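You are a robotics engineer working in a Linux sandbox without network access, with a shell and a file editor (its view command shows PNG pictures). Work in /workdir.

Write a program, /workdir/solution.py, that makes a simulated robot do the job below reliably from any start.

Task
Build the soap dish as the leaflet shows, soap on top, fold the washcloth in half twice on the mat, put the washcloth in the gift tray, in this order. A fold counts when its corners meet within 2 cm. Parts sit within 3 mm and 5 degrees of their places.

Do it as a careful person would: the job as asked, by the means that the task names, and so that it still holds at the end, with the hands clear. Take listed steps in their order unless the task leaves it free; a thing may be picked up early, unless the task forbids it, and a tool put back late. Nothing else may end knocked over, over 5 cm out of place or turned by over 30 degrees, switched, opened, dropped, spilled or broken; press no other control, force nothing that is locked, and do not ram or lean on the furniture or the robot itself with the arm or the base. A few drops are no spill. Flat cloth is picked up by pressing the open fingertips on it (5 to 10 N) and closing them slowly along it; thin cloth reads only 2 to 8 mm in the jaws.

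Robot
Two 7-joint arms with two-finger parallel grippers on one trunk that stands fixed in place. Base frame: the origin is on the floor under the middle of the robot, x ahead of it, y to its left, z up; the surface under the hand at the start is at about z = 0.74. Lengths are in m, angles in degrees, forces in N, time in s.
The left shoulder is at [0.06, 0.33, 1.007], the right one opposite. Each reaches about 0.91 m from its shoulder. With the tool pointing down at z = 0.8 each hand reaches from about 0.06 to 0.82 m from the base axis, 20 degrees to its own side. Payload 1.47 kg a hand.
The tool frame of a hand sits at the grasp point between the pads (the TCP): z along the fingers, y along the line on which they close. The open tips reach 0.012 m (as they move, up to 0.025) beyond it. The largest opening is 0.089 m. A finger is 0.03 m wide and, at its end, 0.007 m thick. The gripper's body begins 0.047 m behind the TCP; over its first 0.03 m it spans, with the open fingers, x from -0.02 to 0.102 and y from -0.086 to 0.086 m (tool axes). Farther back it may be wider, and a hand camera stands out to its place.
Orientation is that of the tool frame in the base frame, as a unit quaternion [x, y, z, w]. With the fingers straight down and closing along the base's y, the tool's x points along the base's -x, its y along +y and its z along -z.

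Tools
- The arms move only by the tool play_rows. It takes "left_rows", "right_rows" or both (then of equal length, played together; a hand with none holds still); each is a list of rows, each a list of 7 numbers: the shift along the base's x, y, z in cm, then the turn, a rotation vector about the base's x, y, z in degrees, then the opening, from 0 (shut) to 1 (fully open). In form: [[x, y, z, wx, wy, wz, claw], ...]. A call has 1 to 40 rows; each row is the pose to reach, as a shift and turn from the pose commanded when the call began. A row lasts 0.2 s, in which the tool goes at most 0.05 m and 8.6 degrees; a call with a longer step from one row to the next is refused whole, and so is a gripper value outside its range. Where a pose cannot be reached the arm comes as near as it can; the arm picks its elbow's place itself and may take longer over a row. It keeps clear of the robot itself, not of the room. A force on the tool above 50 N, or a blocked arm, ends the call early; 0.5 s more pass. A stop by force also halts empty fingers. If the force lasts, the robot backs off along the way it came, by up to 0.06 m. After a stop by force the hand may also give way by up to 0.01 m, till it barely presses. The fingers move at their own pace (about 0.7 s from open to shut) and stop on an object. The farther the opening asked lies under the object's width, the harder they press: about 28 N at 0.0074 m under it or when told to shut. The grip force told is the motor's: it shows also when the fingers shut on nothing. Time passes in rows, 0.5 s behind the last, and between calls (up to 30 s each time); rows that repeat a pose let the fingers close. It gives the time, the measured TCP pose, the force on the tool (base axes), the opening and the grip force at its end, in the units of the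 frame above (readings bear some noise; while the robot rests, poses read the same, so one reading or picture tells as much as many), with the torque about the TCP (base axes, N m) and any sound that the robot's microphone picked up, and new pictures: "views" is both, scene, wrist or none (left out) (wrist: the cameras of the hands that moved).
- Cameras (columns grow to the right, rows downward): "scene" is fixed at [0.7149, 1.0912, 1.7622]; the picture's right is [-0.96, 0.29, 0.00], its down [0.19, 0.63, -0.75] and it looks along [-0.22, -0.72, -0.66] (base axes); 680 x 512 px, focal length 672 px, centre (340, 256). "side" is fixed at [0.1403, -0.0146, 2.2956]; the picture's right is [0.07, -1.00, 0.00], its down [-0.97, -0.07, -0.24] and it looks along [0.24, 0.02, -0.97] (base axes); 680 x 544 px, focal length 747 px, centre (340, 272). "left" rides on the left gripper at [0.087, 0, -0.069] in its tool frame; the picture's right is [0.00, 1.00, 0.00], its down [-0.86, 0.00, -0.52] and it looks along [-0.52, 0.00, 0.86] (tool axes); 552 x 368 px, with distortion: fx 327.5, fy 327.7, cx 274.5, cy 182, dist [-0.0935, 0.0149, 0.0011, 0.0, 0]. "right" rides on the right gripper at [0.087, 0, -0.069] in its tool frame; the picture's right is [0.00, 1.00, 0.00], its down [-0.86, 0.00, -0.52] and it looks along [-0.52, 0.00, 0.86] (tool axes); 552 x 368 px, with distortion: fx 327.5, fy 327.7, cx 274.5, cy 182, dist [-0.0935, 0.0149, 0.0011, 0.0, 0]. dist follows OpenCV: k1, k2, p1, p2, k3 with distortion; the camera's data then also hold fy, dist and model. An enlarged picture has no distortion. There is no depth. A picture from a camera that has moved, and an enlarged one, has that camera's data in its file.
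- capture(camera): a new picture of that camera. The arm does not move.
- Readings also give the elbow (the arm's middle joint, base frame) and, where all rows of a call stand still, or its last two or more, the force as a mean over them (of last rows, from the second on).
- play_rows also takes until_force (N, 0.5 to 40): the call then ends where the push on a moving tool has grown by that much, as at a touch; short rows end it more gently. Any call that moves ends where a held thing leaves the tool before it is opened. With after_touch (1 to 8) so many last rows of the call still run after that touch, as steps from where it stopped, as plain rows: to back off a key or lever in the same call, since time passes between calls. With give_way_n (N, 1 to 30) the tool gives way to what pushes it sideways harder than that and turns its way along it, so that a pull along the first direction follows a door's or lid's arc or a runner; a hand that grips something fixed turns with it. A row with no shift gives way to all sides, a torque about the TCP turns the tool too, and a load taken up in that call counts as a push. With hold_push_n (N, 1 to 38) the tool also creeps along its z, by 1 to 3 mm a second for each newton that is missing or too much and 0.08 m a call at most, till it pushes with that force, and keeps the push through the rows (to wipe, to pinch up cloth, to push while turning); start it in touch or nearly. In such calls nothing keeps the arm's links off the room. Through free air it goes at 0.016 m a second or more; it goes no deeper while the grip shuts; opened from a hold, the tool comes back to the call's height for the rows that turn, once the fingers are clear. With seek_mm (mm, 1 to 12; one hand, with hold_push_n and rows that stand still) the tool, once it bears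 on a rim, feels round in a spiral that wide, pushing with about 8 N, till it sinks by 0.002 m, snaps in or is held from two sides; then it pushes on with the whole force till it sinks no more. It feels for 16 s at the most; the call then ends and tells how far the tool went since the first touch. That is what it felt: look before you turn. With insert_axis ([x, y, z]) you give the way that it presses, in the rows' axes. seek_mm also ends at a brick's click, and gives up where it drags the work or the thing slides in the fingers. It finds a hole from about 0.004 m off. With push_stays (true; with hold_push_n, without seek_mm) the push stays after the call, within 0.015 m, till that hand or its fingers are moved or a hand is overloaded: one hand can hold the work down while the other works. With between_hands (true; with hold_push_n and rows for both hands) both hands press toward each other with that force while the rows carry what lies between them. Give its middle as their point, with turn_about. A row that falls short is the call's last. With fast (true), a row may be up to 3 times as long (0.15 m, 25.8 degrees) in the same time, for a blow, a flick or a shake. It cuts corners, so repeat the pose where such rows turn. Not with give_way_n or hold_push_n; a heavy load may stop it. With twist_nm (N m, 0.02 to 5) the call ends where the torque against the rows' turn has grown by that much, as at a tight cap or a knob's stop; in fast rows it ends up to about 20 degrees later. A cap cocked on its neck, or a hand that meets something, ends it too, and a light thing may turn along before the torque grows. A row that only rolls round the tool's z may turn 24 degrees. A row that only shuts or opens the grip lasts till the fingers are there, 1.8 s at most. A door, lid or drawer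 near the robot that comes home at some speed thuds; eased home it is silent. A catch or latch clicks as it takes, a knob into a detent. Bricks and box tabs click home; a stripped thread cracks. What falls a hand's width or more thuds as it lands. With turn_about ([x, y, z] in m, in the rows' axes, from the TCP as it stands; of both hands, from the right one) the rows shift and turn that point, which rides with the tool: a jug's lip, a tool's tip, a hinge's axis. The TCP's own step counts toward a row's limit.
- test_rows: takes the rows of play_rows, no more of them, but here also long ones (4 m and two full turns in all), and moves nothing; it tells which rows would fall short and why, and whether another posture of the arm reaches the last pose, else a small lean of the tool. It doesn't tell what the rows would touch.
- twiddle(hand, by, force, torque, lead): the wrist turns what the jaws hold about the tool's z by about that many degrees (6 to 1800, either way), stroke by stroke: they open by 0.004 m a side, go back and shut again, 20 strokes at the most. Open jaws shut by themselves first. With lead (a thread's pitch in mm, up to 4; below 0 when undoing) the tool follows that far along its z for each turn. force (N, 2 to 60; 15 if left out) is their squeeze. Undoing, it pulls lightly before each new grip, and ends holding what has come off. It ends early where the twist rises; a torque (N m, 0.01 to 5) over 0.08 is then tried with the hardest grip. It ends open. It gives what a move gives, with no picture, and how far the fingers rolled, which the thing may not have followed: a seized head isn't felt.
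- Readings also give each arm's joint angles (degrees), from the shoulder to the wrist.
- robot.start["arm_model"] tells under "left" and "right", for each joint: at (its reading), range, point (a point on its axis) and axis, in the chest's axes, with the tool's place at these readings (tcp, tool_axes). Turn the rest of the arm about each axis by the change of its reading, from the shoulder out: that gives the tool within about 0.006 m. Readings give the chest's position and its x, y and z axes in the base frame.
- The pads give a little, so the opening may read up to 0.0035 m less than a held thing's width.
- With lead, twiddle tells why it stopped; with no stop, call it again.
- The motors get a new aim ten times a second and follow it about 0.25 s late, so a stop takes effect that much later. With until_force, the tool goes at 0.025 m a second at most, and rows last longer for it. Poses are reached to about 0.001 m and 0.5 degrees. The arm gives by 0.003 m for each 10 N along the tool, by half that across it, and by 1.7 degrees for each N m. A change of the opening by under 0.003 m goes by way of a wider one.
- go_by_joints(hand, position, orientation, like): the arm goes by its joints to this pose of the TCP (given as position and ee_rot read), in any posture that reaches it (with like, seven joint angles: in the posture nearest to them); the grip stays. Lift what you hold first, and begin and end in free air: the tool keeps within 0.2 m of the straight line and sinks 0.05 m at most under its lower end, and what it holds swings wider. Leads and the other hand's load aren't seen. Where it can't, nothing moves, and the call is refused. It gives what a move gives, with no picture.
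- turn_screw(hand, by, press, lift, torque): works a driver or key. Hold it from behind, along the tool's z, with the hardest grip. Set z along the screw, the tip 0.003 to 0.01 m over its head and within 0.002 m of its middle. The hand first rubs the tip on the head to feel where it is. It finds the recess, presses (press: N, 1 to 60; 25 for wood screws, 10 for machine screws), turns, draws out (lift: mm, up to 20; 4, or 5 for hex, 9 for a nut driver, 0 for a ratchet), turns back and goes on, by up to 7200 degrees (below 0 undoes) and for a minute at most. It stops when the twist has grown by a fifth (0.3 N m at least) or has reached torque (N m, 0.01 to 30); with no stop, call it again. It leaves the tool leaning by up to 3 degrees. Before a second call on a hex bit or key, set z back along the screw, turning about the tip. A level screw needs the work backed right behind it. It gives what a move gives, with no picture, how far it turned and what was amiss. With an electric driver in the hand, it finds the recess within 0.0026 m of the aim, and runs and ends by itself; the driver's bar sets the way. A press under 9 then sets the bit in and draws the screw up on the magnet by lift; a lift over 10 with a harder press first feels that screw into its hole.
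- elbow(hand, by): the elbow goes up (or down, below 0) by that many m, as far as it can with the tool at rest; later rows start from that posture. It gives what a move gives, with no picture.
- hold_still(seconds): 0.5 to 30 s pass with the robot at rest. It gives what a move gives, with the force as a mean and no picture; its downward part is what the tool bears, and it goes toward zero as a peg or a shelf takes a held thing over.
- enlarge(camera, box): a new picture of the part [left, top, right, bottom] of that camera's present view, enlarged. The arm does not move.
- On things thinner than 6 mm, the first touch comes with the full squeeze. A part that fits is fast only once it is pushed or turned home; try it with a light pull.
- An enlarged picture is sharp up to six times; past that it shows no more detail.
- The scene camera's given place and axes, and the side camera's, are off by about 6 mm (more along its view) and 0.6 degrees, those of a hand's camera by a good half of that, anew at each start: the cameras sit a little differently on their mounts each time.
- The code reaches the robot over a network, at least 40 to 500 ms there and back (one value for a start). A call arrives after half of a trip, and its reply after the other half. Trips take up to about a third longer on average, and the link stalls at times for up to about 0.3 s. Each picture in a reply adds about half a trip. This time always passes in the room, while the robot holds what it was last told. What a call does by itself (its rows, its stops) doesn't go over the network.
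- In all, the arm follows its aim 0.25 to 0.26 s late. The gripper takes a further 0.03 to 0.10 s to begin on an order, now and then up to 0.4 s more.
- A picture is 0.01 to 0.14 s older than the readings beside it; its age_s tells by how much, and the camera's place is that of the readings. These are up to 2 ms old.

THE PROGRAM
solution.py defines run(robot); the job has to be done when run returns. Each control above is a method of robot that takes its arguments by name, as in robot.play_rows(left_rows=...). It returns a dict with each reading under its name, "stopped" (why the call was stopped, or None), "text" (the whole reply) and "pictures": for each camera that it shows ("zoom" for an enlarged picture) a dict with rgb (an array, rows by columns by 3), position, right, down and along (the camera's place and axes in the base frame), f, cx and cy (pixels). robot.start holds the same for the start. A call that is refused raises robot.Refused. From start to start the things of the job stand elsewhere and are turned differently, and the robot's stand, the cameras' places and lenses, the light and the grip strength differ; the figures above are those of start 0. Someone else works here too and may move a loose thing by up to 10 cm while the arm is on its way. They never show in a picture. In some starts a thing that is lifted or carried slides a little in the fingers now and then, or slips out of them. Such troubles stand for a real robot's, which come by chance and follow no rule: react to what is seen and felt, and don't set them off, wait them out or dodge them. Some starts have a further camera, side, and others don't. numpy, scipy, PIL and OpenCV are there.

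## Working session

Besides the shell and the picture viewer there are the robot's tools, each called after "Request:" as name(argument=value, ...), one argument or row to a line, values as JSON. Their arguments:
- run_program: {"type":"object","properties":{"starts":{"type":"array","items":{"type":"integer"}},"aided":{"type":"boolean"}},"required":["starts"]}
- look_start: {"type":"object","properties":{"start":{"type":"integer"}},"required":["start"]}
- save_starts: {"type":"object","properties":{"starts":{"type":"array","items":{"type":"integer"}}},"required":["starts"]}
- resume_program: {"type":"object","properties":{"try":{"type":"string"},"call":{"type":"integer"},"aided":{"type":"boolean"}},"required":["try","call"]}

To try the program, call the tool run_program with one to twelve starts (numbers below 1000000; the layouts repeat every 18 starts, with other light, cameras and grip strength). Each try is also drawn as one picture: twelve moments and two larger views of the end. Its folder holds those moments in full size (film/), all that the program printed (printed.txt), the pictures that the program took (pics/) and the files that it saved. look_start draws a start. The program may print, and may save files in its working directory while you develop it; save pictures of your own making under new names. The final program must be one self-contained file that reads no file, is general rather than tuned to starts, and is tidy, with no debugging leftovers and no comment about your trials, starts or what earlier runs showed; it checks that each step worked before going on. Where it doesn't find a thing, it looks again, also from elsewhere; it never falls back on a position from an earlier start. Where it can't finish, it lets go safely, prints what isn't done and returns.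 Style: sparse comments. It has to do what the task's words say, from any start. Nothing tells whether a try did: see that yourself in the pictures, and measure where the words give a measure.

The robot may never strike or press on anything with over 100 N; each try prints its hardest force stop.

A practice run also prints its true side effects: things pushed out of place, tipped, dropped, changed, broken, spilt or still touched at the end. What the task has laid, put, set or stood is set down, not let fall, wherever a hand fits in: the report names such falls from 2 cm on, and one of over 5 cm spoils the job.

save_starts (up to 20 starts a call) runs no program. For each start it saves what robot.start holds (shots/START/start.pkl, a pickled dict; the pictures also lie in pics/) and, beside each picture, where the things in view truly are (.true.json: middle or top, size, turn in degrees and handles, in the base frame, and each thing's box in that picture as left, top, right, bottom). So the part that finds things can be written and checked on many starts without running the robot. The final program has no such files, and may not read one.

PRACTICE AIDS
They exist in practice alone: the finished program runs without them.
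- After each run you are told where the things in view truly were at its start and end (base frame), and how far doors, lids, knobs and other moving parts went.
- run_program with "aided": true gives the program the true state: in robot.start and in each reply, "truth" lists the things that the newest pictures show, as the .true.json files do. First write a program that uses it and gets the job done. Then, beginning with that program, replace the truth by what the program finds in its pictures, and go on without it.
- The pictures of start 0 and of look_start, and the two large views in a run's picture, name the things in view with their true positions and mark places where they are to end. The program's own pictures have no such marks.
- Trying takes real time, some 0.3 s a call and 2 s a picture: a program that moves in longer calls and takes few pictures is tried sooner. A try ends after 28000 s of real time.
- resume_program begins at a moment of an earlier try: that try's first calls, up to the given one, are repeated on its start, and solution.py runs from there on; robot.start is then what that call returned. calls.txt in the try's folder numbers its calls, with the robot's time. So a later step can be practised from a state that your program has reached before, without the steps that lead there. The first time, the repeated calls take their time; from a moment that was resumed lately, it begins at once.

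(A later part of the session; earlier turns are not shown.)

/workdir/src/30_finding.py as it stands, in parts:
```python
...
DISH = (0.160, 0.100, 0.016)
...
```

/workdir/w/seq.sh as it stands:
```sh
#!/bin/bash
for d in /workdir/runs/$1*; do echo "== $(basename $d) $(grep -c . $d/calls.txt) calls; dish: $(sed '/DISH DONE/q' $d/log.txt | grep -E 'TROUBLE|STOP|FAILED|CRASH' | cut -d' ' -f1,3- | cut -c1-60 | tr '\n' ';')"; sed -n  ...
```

Request:
run_program(
  starts=[57,61,63,64,65,68,69,71],
  aided=true,
)

```text
start 57: the program ran to its end; ended at 830 s after 382 calls; force stops 0; side effects: none; picture: runs/081_start57/film.png
truly, at the start (base frame, m): slat middle [0.627, 0.439, 0.748], turned 64.0 degrees; slat middle [0.562, 0.363, 0.748], turned -126.0 degrees; slat middle [0.773, -0.042, 0.75], turned -89.0 degrees; slat middle [0.473, -0.013, 0.75], turned -16.0 degrees; slat middle [0.513, 0.186, 0.748], turned -63.0 degrees; slat middle [0.658, -0.179, 0.75], turned -57.0 degrees; orange soap middle [0.608, -0.532, 0.757], turned -25.0 degrees; washcloth middle [0.76, 0.27, 0.759], its own corners [[0.769, 0.268, 0.742], [0.789, 0.147, 0.743], [0.661, 0.332, 0.743], [0.835, 0.406, 0.744]], 38% lying open; mat top [0.662, -0.09, 0.742], turned 90.0 degrees; gift tray inside top [0.608, -0.532, 0.744], turned 163.0 degrees; soap dish middle [0.655, -0.374, 0.752], turned -17.0 degrees; gift tray middle [0.626, -0.471, 0.752], turned -17.0 degrees
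truly, at the end (base frame, m): slat middle [0.597, -0.359, 0.761], turned -15.0 degrees; slat middle [0.622, -0.367, 0.761], turned 165.0 degrees; slat middle [0.698, -0.388, 0.761], turned -15.0 degrees; slat middle [0.673, -0.381, 0.761], turned -16.0 degrees; slat middle [0.648, -0.373, 0.761], turned 164.0 degrees; slat middle [0.723, -0.394, 0.761], turned -15.0 degrees; orange soap middle [0.661, -0.377, 0.783], turned -15.0 degrees; washcloth middle [0.59, -0.528, 0.757], its own corners [[0.511, -0.588, 0.768], [0.524, -0.592, 0.747], [0.514, -0.596, 0.75], [0.509, -0.596, 0.758]], 25% lying open; mat top [0.662, -0.09, 0.742], turned 90.0 degrees; gift tray inside top [0.608, -0.533, 0.744], turned 163.0 degrees; brown soap bar middle [0.28, -0.818, 1.139], turned 89.0 degrees; gift tray middle [0.626, -0.471, 0.752], turned -17.0 degrees; brown soap bar middle [0.216, -0.809, 1.139], turned 93.0 degrees; soap dish middle [0.66, -0.377, 0.752], turned -16.0 degrees; brown soap bar middle [0.152, -0.823, 1.139], turned 90.0 degrees
All done.

start 61: the program ran to its end; ended at 936 s after 429 calls; force stops 0; side effects: none; picture: runs/081_start61/film.png
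truly, at the start (base frame, m): slat middle [0.396, 0.01, 0.75], turned -87.0 degrees; slat middle [0.424, 0.045, 0.75], turned 81.0 degrees; slat middle [0.489, 0.108, 0.748], turned 72.0 degrees; slat middle [0.452, -0.14, 0.75], turned 162.0 degrees; slat middle [0.597, -0.057, 0.75], turned -14.0 degrees; slat middle [0.508, -0.175, 0.75], turned 177.0 degrees; orange soap middle [0.475, -0.371, 0.758], turned -102.0 degrees; washcloth middle [0.593, 0.228, 0.758], its own corners [[0.607, 0.231, 0.743], [0.669, 0.124, 0.743], [0.475, 0.243, 0.743], [0.61, 0.382, 0.745]], 38% lying open; mat top [0.562, -0.14, 0.742], turned 90.0 degrees; gift tray inside top [0.475, -0.371, 0.745], turned 86.0 degrees; gift tray middle [0.539, -0.375, 0.753], turned -94.0 degrees; soap dish middle [0.64, -0.382, 0.753], turned -94.0 degrees
truly, at the end (base frame, m): slat middle [0.639, -0.375, 0.763], turned -95.0 degrees; slat middle [0.641, -0.35, 0.763], turned 85.0 degrees; slat middle [0.643, -0.323, 0.763], turned 85.0 degrees; slat middle [0.634, -0.427, 0.762], turned 85.0 degrees; slat middle [0.637, -0.401, 0.762], turned -95.0 degrees; slat middle [0.633, -0.454, 0.762], turned 85.0 degrees; orange soap middle [0.638, -0.388, 0.784], turned -95.0 degrees; washcloth middle [0.479, -0.349, 0.758], its own corners [[0.405, -0.281, 0.751], [0.397, -0.278, 0.759], [0.412, -0.278, 0.766], [0.417, -0.283, 0.749]], 27% lying open; mat top [0.562, -0.14, 0.742], turned 90.0 degrees; gift tray inside top [0.476, -0.371, 0.745], turned 86.0 degrees; gift tray middle [0.539, -0.375, 0.753], turned -94.0 degrees; soap dish middle [0.638, -0.389, 0.753], turned -95.0 degrees
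All done.

start 63: the program ran to its end; ended at 609 s after 287 calls; force stops 0; side effects: none; picture: runs/081_start63/film.png
truly, at the start (base frame, m): slat middle [0.438, 0.538, 0.748], turned -152.0 degrees; slat middle [0.557, 0.126, 0.75], turned 116.0 degrees; slat middle [0.393, 0.214, 0.75], turned -122.0 degrees; slat middle [0.506, 0.336, 0.748], turned 18.0 degrees; slat middle [0.41, 0.358, 0.748], turned -165.0 degrees; slat middle [0.569, 0.007, 0.75], turned -110.0 degrees; orange soap middle [0.6, -0.339, 0.758], turned 24.0 degrees; washcloth middle [0.66, 0.376, 0.759], its own corners [[0.662, 0.377, 0.742], [0.693, 0.263, 0.743], [0.569, 0.432, 0.743], [0.734, 0.499, 0.744]], 35% lying open; mat top [0.562, 0.06, 0.742], turned 90.0 degrees; gift tray inside top [0.6, -0.339, 0.745], turned -148.0 degrees; soap dish middle [0.512, -0.2, 0.754], turned 32.0 degrees; gift tray middle [0.566, -0.285, 0.753], turned 32.0 degrees
truly, at the end (base frame, m): slat middle [0.458, -0.232, 0.762], turned -149.0 degrees; slat middle [0.547, -0.177, 0.763], turned 31.0 degrees; slat middle [0.525, -0.191, 0.763], turned -149.0 degrees; slat middle [0.502, -0.205, 0.763], turned 31.0 degrees; slat middle [0.48, -0.218, 0.762], turned -149.0 degrees; slat middle [0.569, -0.163, 0.764], turned -149.0 degrees; orange soap middle [0.515, -0.198, 0.784], turned 32.0 degrees; washcloth middle [0.601, -0.335, 0.761], its own corners [[0.504, -0.321, 0.747], [0.498, -0.33, 0.754], [0.497, -0.332, 0.759], [0.505, -0.323, 0.772]], 25% lying open; mat top [0.562, 0.06, 0.742], turned 90.0 degrees; gift tray inside top [0.6, -0.339, 0.745], turned -148.0 degrees; gift tray middle [0.566, -0.285, 0.753], turned 32.0 degrees; soap dish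 middle [0.513, -0.198, 0.753], turned 31.0 degrees
All done.

start 64: the program ran to its end; ended at 567 s after 235 calls; force stops 0; side effects: none; picture: runs/081_start64/film.png
truly, at the start (base frame, m): slat middle [0.474, 0.169, 0.75], turned 157.0 degrees; slat middle [0.361, 0.42, 0.748], turned -118.0 degrees; slat middle [0.356, 0.04, 0.75], turned -129.0 degrees; slat middle [0.442, 0.315, 0.748], turned 150.0 degrees; slat middle [0.439, -0.054, 0.75], turned 153.0 degrees; slat middle [0.341, -0.027, 0.75], turned -91.0 degrees; orange soap middle [0.568, -0.337, 0.757], turned 90.0 degrees; washcloth middle [0.618, 0.362, 0.76], its own corners [[0.627, 0.359, 0.743], [0.664, 0.248, 0.743], [0.509, 0.415, 0.743], [0.665, 0.503, 0.744]], 35% lying open; mat top [0.512, 0.01, 0.742], turned 90.0 degrees; gift tray inside top [0.568, -0.337, 0.744], turned -82.0 degrees; soap dish middle [0.404, -0.359, 0.752], turned 98.0 degrees; gift tray middle [0.504, -0.346, 0.752], turned 98.0 degrees
truly, at the end (base frame, m): slat middle [0.41, -0.356, 0.761], turned 97.0 degrees; slat middle [0.403, -0.305, 0.761], turned 97.0 degrees; slat middle [0.416, -0.408, 0.761], turned 97.0 degrees; slat middle [0.407, -0.33, 0.761], turned -83.0 degrees; slat middle [0.419, -0.434, 0.761], turned 97.0 degrees; slat middle [0.412, -0.382, 0.761], turned -83.0 degrees; orange soap middle [0.411, -0.369, 0.783], turned 97.0 degrees; washcloth middle [0.566, -0.32, 0.757], its own corners [[0.478, -0.271, 0.748], [0.491, -0.272, 0.747], [0.481, -0.27, 0.767], [0.471, -0.272, 0.757]], 26% lying open; mat top [0.512, 0.01, 0.742], turned 90.0 degrees; gift tray inside top [0.568, -0.337, 0.744], turned -82.0 degrees; soap dish middle [0.411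, -0.369, 0.752], turned 97.0 degrees; gift tray middle [0.505, -0.346, 0.752], turned 98.0 degrees
All done.

start 65: the program ran to its end; ended at 521 s after 250 calls; force stops 0; side effects: none; picture: runs/081_start65/film.png
truly, at the start (base frame, m): slat middle [0.558, -0.026, 0.75], turned 67.0 degrees; slat middle [0.646, 0.043, 0.748], turned -90.0 degrees; slat middle [0.657, -0.236, 0.75], turned 24.0 degrees; slat middle [0.564, 0.109, 0.748], turned -124.0 degrees; slat middle [0.568, -0.233, 0.75], turned -88.0 degrees; slat middle [0.779, -0.146, 0.75], turned 150.0 degrees; orange soap middle [0.61, -0.465, 0.757], turned 175.0 degrees; washcloth middle [0.68, 0.247, 0.761], its own corners [[0.685, 0.243, 0.742], [0.744, 0.148, 0.744], [0.57, 0.264, 0.743], [0.711, 0.384, 0.744]], 32% lying open; mat top [0.662, -0.14, 0.742], turned 90.0 degrees; gift tray inside top [0.61, -0.465, 0.744], turned 3.0 degrees; gift tray middle [0.614, -0.529, 0.752], turned -177.0 degrees; soap dish middle [0.62, -0.63, 0.752], turned -177.0 degrees
truly, at the end (base frame, m): slat middle [0.612, -0.63, 0.761], turned 3.0 degrees; slat middle [0.585, -0.632, 0.761], turned -177.0 degrees; slat middle [0.69, -0.627, 0.761], turned 3.0 degrees; slat middle [0.56, -0.634, 0.761], turned -177.0 degrees; slat middle [0.664, -0.628, 0.761], turned -177.0 degrees; slat middle [0.637, -0.629, 0.761], turned -177.0 degrees; orange soap middle [0.625, -0.631, 0.783], turned -177.0 degrees; washcloth middle [0.587, -0.472, 0.757], its own corners [[0.52, -0.538, 0.769], [0.521, -0.553, 0.755], [0.527, -0.555, 0.75], [0.536, -0.548, 0.747]], 25% lying open; mat top [0.662, -0.14, 0.742], turned 90.0 degrees; gift tray inside top [0.611, -0.465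, 0.744], turned 3.0 degrees; gift tray middle [0.614, -0.529, 0.752], turned -177.0 degrees; soap dish middle [0.625, -0.63, 0.752], turned -177.0 degrees; brown soap bar middle [0.28, -0.869, 1.139], turned 89.0 degrees; brown soap bar middle [0.216, -0.859, 1.139], turned 93.0 degrees; brown soap bar middle [0.152, -0.873, 1.139], turned 90.0 degrees
All done.

start 68: the program ran to its end; ended at 1038 s after 431 calls; force stops 0; side effects: none; picture: runs/081_start68/film.png
truly, at the start (base frame, m): slat middle [0.428, 0.034, 0.748], turned 19.0 degrees; slat middle [0.404, 0.186, 0.748], turned 148.0 degrees; slat middle [0.597, -0.317, 0.75], turned 1.0 degrees; slat middle [0.324, -0.222, 0.75], turned -11.0 degrees; slat middle [0.46, -0.049, 0.748], turned 99.0 degrees; slat middle [0.354, -0.309, 0.75], turned -107.0 degrees; orange soap middle [0.428, -0.718, 0.757], turned -5.0 degrees; washcloth middle [0.601, 0.023, 0.759], its own corners [[0.616, 0.023, 0.743], [0.67, -0.079, 0.743], [0.486, 0.044, 0.743], [0.611, 0.181, 0.744]], 37% lying open; mat top [0.512, -0.29, 0.742], turned 90.0 degrees; gift tray inside top [0.428, -0.718, 0.744], turned -177.0 degrees; soap dish middle [0.418, -0.553, 0.752], turned 3.0 degrees; gift tray middle [0.424, -0.654, 0.752], turned 3.0 degrees
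truly, at the end (base frame, m): slat middle [0.385, -0.557, 0.761], turned 4.0 degrees; slat middle [0.359, -0.559, 0.761], turned 3.0 degrees; slat middle [0.463, -0.553, 0.761], turned 4.0 degrees; slat middle [0.437, -0.554, 0.761], turned 3.0 degrees; slat middle [0.411, -0.555, 0.761], turned 4.0 degrees; slat middle [0.489, -0.551, 0.761], turned -176.0 degrees; orange soap middle [0.423, -0.555, 0.783], turned 4.0 degrees; washcloth middle [0.428, -0.692, 0.756], its own corners [[0.347, -0.631, 0.747], [0.341, -0.63, 0.755], [0.351, -0.628, 0.765], [0.363, -0.626, 0.747]], 26% lying open; mat top [0.512, -0.29, 0.742], turned 90.0 degrees; gift tray inside top [0.429, -0.718, 0.744], turned -177.0 degrees; gift tray middle [0.426, -0.654, 0.752], turned 3.0 degrees; soap dish middle [0.424, -0.555, 0.752], turned 4.0 degrees; brown soap bar middle [0.13, -1.019, 1.139], turned 89.0 degrees
All done.

start 69: the program ran to its end; ended at 648 s after 314 calls; force stops 0; side effects: none; picture: runs/081_start69/film.png
truly, at the start (base frame, m): slat middle [0.51, 0.475, 0.748], turned -31.0 degrees; slat middle [0.481, 0.369, 0.748], turned -69.0 degrees; slat middle [0.71, 0.194, 0.749], turned -93.0 degrees; slat middle [0.564, 0.262, 0.748], turned -14.0 degrees; slat middle [0.606, 0.082, 0.75], turned 40.0 degrees; slat middle [0.492, 0.135, 0.75], turned -17.0 degrees; orange soap middle [0.663, -0.325, 0.757], turned 96.0 degrees; washcloth middle [0.718, 0.387, 0.76], its own corners [[0.732, 0.387, 0.743], [0.771, 0.281, 0.743], [0.592, 0.427, 0.743], [0.77, 0.528, 0.744]], 37% lying open; mat top [0.612, 0.01, 0.742], turned 90.0 degrees; gift tray inside top [0.663, -0.325, 0.744], turned -76.0 degrees; soap dish middle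 [0.503, -0.364, 0.752], turned 104.0 degrees; gift tray middle [0.601, -0.34, 0.752], turned 104.0 degrees
truly, at the end (base frame, m): slat middle [0.485, -0.303, 0.761], turned 102.0 degrees; slat middle [0.491, -0.328, 0.761], turned 103.0 degrees; slat middle [0.503, -0.379, 0.761], turned 103.0 degrees; slat middle [0.497, -0.354, 0.761], turned 103.0 degrees; slat middle [0.514, -0.43, 0.761], turned -77.0 degrees; slat middle [0.508, -0.404, 0.761], turned -77.0 degrees; orange soap middle [0.5, -0.366, 0.783], turned 102.0 degrees; washcloth middle [0.658, -0.31, 0.759], its own corners [[0.717, -0.241, 0.747], [0.725, -0.232, 0.752], [0.725, -0.229, 0.759], [0.716, -0.232, 0.767]], 25% lying open; mat top [0.612, 0.01, 0.742], turned 90.0 degrees; gift tray inside top [0.663, -0.325, 0.744], turned -76.0 degrees; soap dish middle [0.5, -0.367, 0.752], turned 103.0 degrees; gift tray middle [0.601, -0.34, 0.752], turned 104.0 degrees; brown soap bar middle [0.23, -0.719, 1.139], turned 89.0 degrees; brown soap bar middle [0.166, -0.709, 1.139], turned 93.0 degrees; brown soap bar middle [0.102, -0.723, 1.139], turned 90.0 degrees
All done.

start 71: the program ran to its end; ended at 643 s after 322 calls; force stops 0; side effects: none; picture: runs/081_start71/film.png
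truly, at the start (base frame, m): slat middle [0.591, 0.194, 0.75], turned -110.0 degrees; slat middle [0.472, 0.403, 0.748], turned -17.0 degrees; slat middle [0.464, 0.13, 0.75], turned 46.0 degrees; slat middle [0.556, -0.015, 0.75], turned -128.0 degrees; slat middle [0.397, 0.309, 0.748], turned 157.0 degrees; slat middle [0.385, 0.039, 0.75], turned -44.0 degrees; orange soap middle [0.652, -0.287, 0.758], turned 69.0 degrees; washcloth middle [0.606, 0.347, 0.76], its own corners [[0.613, 0.344, 0.743], [0.66, 0.242, 0.743], [0.507, 0.369, 0.743], [0.649, 0.488, 0.744]], 32% lying open; mat top [0.562, 0.01, 0.742], turned 90.0 degrees; gift tray inside top [0.652, -0.287, 0.745], turned -103.0 degrees; soap dish middle [0.492, -0.249, 0.753], turned 77.0 degrees; gift tray middle [0.59, -0.272, 0.753], turned 77.0 degrees
truly, at the end (base frame, m): slat middle [0.492, -0.24, 0.763], turned 78.0 degrees; slat middle [0.502, -0.189, 0.763], turned 78.0 degrees; slat middle [0.487, -0.265, 0.762], turned -102.0 degrees; slat middle [0.476, -0.315, 0.762], turned -102.0 degrees; slat middle [0.497, -0.214, 0.763], turned -102.0 degrees; slat middle [0.481, -0.291, 0.762], turned -102.0 degrees; orange soap middle [0.49, -0.251, 0.784], turned 78.0 degrees; washcloth middle [0.653, -0.279, 0.761], its own corners [[0.578, -0.203, 0.759], [0.576, -0.218, 0.753], [0.583, -0.219, 0.749], [0.585, -0.203, 0.767]], 25% lying open; mat top [0.562, 0.01, 0.742], turned 90.0 degrees; gift tray inside top [0.652, -0.287, 0.745], turned -103.0 degrees; soap dish middle [0.489, -0.252, 0.753], turned 78.0 degrees; gift tray middle [0.59, -0.272, 0.753], turned 77.0 degrees
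All done.
```

```bash
cd /workdir; w/seq.sh 081
```

```text
== 081_start57 382 calls; dish: #24 STOP stopped in row 9 (right hand): the held thing left ;#24 TROUBLE a part slipped out of the fingers;#25 STOP stopped in row 1 (right hand): the held thing left ;#44 TROUBLE something is in the fingers' way;#70 TROUBLE a slat does not sit in its pocket;
|0.37 |0.76 pair t0.122 |0.98 S0T |0.48 S1T [#299 REOPEN 1 the washcloth's corners do not meet] pair t0.123 |0.98 S0T |0.49 S1T |0.25 S2T:17 pull |0.25 S2T:19 |0.25 S2T:16 #377 t823 ALL DONE 
== 081_start61 429 calls; dish: #47 TROUBLE a slat does not sit in its pocket;#73 STOP stopped in row 14 (right hand): the held thing left;#73 TROUBLE a part slipped out of the fingers;
|0.37 pair MISS |0.38 |0.46 pair t0.114 |0.75 pair t0.119 |1.01 S0T |0.50 S1T |0.26 S2T:18 pull posture |0.26 S2T:27 [#287 REOPEN 2 the washcloth's corners do not meet] |0.43 pair t0.149 |0.91 pair t0.136 posture |0.99 pair t0.134 |0.99 S0T |0.50 S1T |0.26 S2T:18 pull |0.26 S2T:19 |0.25 S2T:21 #424 t929 ALL DONE 
== 081_start63 287 calls; dish: #32 TROUBLE the grip missed;
|0.34 [#179 STOP stopped in row 20 (left hand): the held thing] SLIP |0.52 pair t0.100 |0.93 pair t0.137 |1.01 S0T |0.51 S1T posture |0.25 S2T:9 pull |0.25 S2T:11 |0.24 S2T:13 #282 t602 ALL DONE 
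== 081_start64 235 calls; dish: 
|0.34 pair t0.135 |1.00 S0T |0.49 S1T |0.26 S2T:16 pull |0.25 S2T:20 |0.25 S2T:20 #230 t559 ALL DONE 
== 081_start65 250 calls; dish: 
|0.31 |0.82 pair t0.120 |0.81 pair t0.146 |0.98 S0T |0.49 S1T |0.25 S2T:15 pull |0.24 S2T:20 |0.25 S2T:19 #245 t515 ALL DONE 
== 081_start68 431 calls; dish: 
|0.35 pair t0.131 |0.43 pair t0.124 |0.98 S0T |0.49 S1T |0.25 S2T:15 [#226 REOPEN 2 the folded washcloth cannot be got to the t] |0.29 pair t0.150 |0.45 MISS |0.47 pair [#282 STOP stopped in row 3 (right hand): the held thing] SLIP |0.50 pair MISS |0.49 |0.69 pair t0.148 |0.92 pair t0.142 |0.98 S0T |0.50 S1T |0.26 S2T:16 pull |0.24 S2T:23 |0.26 S2T:22 posture #426 t1031 ALL DONE 
== 081_start69 314 calls; dish: #49 TROUBLE the grip missed;
|0.36 |0.66 pair t0.146 |1.00 S0T |0.50 S1T ONE |0.49 S1T |0.25 S2T:8 pull |0.24 S2T:14 |0.24 S2T:14 #309 t641 ALL DONE 
== 081_start71 322 calls; dish: #53 TROUBLE the grip missed;
|0.31 [#183 STOP stopped in row 12 (left hand): the held thing] SLIP |0.51 pair NOPINCH |0.54 pair t0.136 |0.98 S0T |0.49 S1T ONE |0.49 S1T ONE |0.48 S1T ONE |0.48 S1T |0.25 S2T:17 pull |0.25 S2T:18 |0.25 S2T:17 #317 t636 ALL DONE 
```

```bash
cd /workdir; cat > w/chain.sh <<'E'
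#!/bin/bash
for d in /workdir/runs/$1*; do sed -n '/DISH DONE/,$p' $d/log.txt | awk -v s=${d: -2} 'function g(){match($0,/along \[[^]]*\] across \[[^]]*\]/); r=substr($0,RSTART,RLENGTH); gsub(/along |across |,/,"",r); gsub(/\] \[/,"|",r); return r} function o(){match($0,/\] 0.0[0-9]*/); return substr($0,RSTART+2,RLENGTH-2)*1000} /STATE 1 True/{if(l)print l; l=""; d=$6 $7} /PROBE arc/{l=s " " $1 " " d " op" o() " arc" g()} /STATE 2/{match($0,/z \[[-0-9]*/); l=l "\n      S" g() " zA" substr($0,RSTART+3,RLENGTH-3)} / inset 0/{l=l " in" int($4*1000)} / clamp /{l=l " room" int($(NF-1)*1000) " yaw" int($NF)} /PROBE (hitched|shut)/{l=l " " $4 o() g()} END{print l}'; done
E
chmod +x w/chain.sh; w/chain.sh 081; grep -B8 "REOPEN 2 the folded" runs/081_start68/log.txt | cut -c1-200 | tail -6; grep -B5 "REOPEN 1" runs/081_start57/log.txt | cut -c1-200
```

```text
57 #340 top-bottom(-2,1) op4.4 arc[0 8 -4 -13|0 2 3 2]
      S[0 12 7 -5|0 0 -2 1] zAng [0, 12, 7, -5] across [0, 0, -2, 1] in17 room-79 yaw0 hitched8.4[0 12 8 -3|0 0 -1 0]
      S[0 5 4 -8|0 -10 -17 -17] zAng [0, 5, 4, -8] across [0, -10, -17, -17] in14 room20 yaw-1 shut9.8[0 3 0 -12|0 -14 -15 -13]
      S[0 5 5 -3|0 -10 -15 -13] zAng [0, 5, 5, -3] across [0, -10, -15, -13] in7
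61 #264 top-bottom(-3,1) op2.7 arc[0 0 -8 -18|0 -3 -5 -2]
      S[0 10 6 -8|0 -3 -6 -2] zAng [0, 10, 6, -8] across [0, -3, -6, -2] in17 room-148 yaw-2 hitched9.7[0 10 6 -11|0 -3 -6 -4]
      S[0 6 1 -21|0 -5 -9 -12] zAng [0, 6, 1, -21] across [0, -5, -9, -12] in22
61 #388 top-bottom(-4,2) op3.1 arc[0 4 -2 -14|0 -1 -1 2]
      S[0 13 12 -5|0 0 -6 0] zAng [0, 13, 12, -5] across [0, 0, -6, 0] in16 room-147 yaw-2 hitched10.3[0 13 13 -4|0 0 -4 -1]
      S[0 13 16 -1|0 -5 -10 -7] zAng [0, 13, 16, -1] across [0, -5, -10, -7] in13 room22 yaw-3 shut10.5[0 12 12 -4|0 -6 -8 -8]
      S[0 12 20 5|0 -2 -5 -5] zAng [0, 12, 20, 5] across [0, -2, -5, -5] in12
63 #242 top-bottom(-2,-3) op5.2 arc[0 0 -9 -15|0 -3 -3 -2]
      S[0 1 1 -8|0 -3 -3 -2] zAng [0, 1, 1, -8] across [0, -3, -3, -2] in8 room-69 yaw-8 hitched9.3[0 3 3 -4|0 -2 -2 -1]
      S[0 6 6 -5|0 -5 -6 -5] zAng [0, 6, 6, -5] across [0, -5, -6, -5] in9 room14 yaw-3 shut10.3[0 6 6 -8|0 -3 -1 -5]
      S[0 10 12 0|0 3 4 2] zAng [0, 10, 12, 0] across [0, 3, 4, 2] in8
64 #191 top-bottom(-2,-2) op3.3 arc[0 3 -4 -15|0 -2 -2 0]
      S[0 11 10 -5|0 -4 -5 -1] zAng [0, 11, 10, -5] across [0, -4, -5, -1] in14 room-78 yaw3 hitched9.2[0 11 10 -5|0 -4 -5 -3]
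      S[0 14 16 1|0 -9 -12 -12] zAng [0, 14, 16, 1] across [0, -9, -12, -12] in13 room23 yaw0 shut10.1[0 9 7 -7|0 -12 -13 -13]
      S[0 12 19 9|0 -5 -6 -5] zAng [0, 12, 19, 9] across [0, -5, -6, -5] in9
65 #212 top-bottom(-4,5) op3.1 arc[0 4 -6 -16|0 -2 0 3]
      S[0 9 8 -5|0 -4 -3 1] zAng [0, 9, 8, -5] across [0, -4, -3, 1] in15 room-81 yaw3 hitched10.5[0 9 8 -5|0 -4 -3 0]
      S[0 6 6 -7|0 -12 -15 -18] zAng [0, 6, 6, -7] across [0, -12, -15, -18] in14 room22 yaw-3 shut10.7[0 1 -2 -19|0 -12 -11 -18]
      S[0 6 3 -12|0 -10 -16 -14] zAng [0, 6, 3, -12] across [0, -10, -16, -14] in14
68 #220 top-bottom(-2,-3) op2.6 arc[0 0 -6 -16|0 -1 -3 -1]
      S[0 0 1 -14|0 -1 -6 -1] zAng [0, 0, 1, -14] across [0, -1, -6, -1] in14 room-79 yaw-5
68 #388 top-bottom(-4,-0) op3.3 arc[0 3 -3 -13|0 -1 -1 2]
      S[0 13 12 -2|0 -2 -3 2] zAng [0, 13, 12, -2] across [0, -2, -3, 2] in14 room-77 yaw-5 hitched8.8[0 14 13 0|0 -2 -2 1]
      S[0 18 20 8|0 -8 -13 -13] zAng [0, 18, 20, 8] across [0, -8, -13, -13] in11 room20 yaw-9 shut10.9[0 6 9 -2|0 -20 -25 -22]
      S[0 16 22 12|0 4 2 1] zAng [0, 16, 22, 12] across [0, 4, 2, 1] in7
69 #272 top-bottom(-5,-0) op4 arc[0 0 -7 -11|0 -4 -2 1]
      S[0 6 5 -2|0 -1 -2 0] zAng [0, 6, 5, -2] across [0, -1, -2, 0] in10 room-82 yaw-4 hitched10.6[0 6 5 -1|0 -1 -2 0]
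      S[0 8 9 2|0 -7 -11 -9] zAng [0, 8, 9, 2] across [0, -7, -11, -9] in9 room21 yaw-2 shut10.2[0 9 8 -2|0 -9 -9 -7]
      S[0 9 9 0|0 -8 -11 -9] zAng [0, 9, 9, 0] across [0, -8, -11, -9] in8
71 #285 top-bottom(-7,8) op3.3 arc[0 -3 -11 -19|0 -2 -14 -6]
      S[0 2 -6 -13|0 -4 -15 -11] zAng [0, 2, -6, -13] across [0, -4, -15, -11] in13 room-64 yaw-9 hitched10.5[0 2 -6 -13|0 -4 -15 -11]
      S[0 4 -2 -11|0 -4 -15 -13] zAng [0, 4, -2, -11] across [0, -4, -15, -13] in12 room16 yaw-6 shut9.6[0 6 1 -11|0 0 -14 -10]
      S[0 7 5 -2|0 -1 -16 -16] zAng [0, 7, 5, -2] across [0, -1, -16, -16] in7
   TRUE [[375, -382, 745], [374, -382, 751], [369, -382, 757], [375, -368, 768]] open 0.27 top 0.779 d01 1 d23 15 d02 6 d13 14 d03 14 d12 5
#226 t521 sides 2 [0.143 0.153 0.153 0.145] 0.963
#226 t521 STATE 2 True order [0, 1, 2, 3] along [0, 0, 1, -14] across [0, -1, -6, -1] z [5, 11, 17, 28] xy 15 xyz 27
#226 t521 inset 0.01487
#226 t521 clamp [[0.3694 -0.3575] 174.9 -0.079] -5.122
#226 t521 REOPEN 2 the folded washcloth cannot be got to the table's edge
#299 t633 cloth 0.486 <603.1,-80.8,749.0 y-5.8 s0.00> [0.1533 0.3055] [<664.3,-236.7,749.0 y-55.4 s0.89> <695.1,64.0,749.0 y39.7 s0.97> <544.4,73.9,749.0 y130.8 s1.00> <520.7,-217.1,749.0 y-149.7 s0.5
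   TRUE [[546, 72, 753], [537, -226, 754], [521, -222, 745], [550, 71, 745]] open 0.5 top 0.763 d01 298 d23 294 d02 295 d13 297 d03 4 d12 16
#299 t633 sides 1 [0.151 0.292 0.145 0.302] 0.9224
#299 t633 STATE 1 True top-bottom (-4,-1) (16,2)
#299 t633 inset [0 0.016]
#299 t633 REOPEN 1 the washcloth's corners do not meet
```

```bash
cd /workdir; ls; wc -l src/*
```

```text
build.py
exp
pics
runs
shots
solution.py
src
start0
w
    53 src/00_head.py
   186 src/10_motion.py
   121 src/20_camera.py
   153 src/25_fitting.py
   170 src/30_finding.py
   102 src/35_outline.py
   166 src/40_workplace.py
   520 src/50_dish.py
   231 src/55_cloth_grips.py
   115 src/58_unfold.py
   277 src/60_cloth.py
    44 src/70_run.py
  2138 total
```

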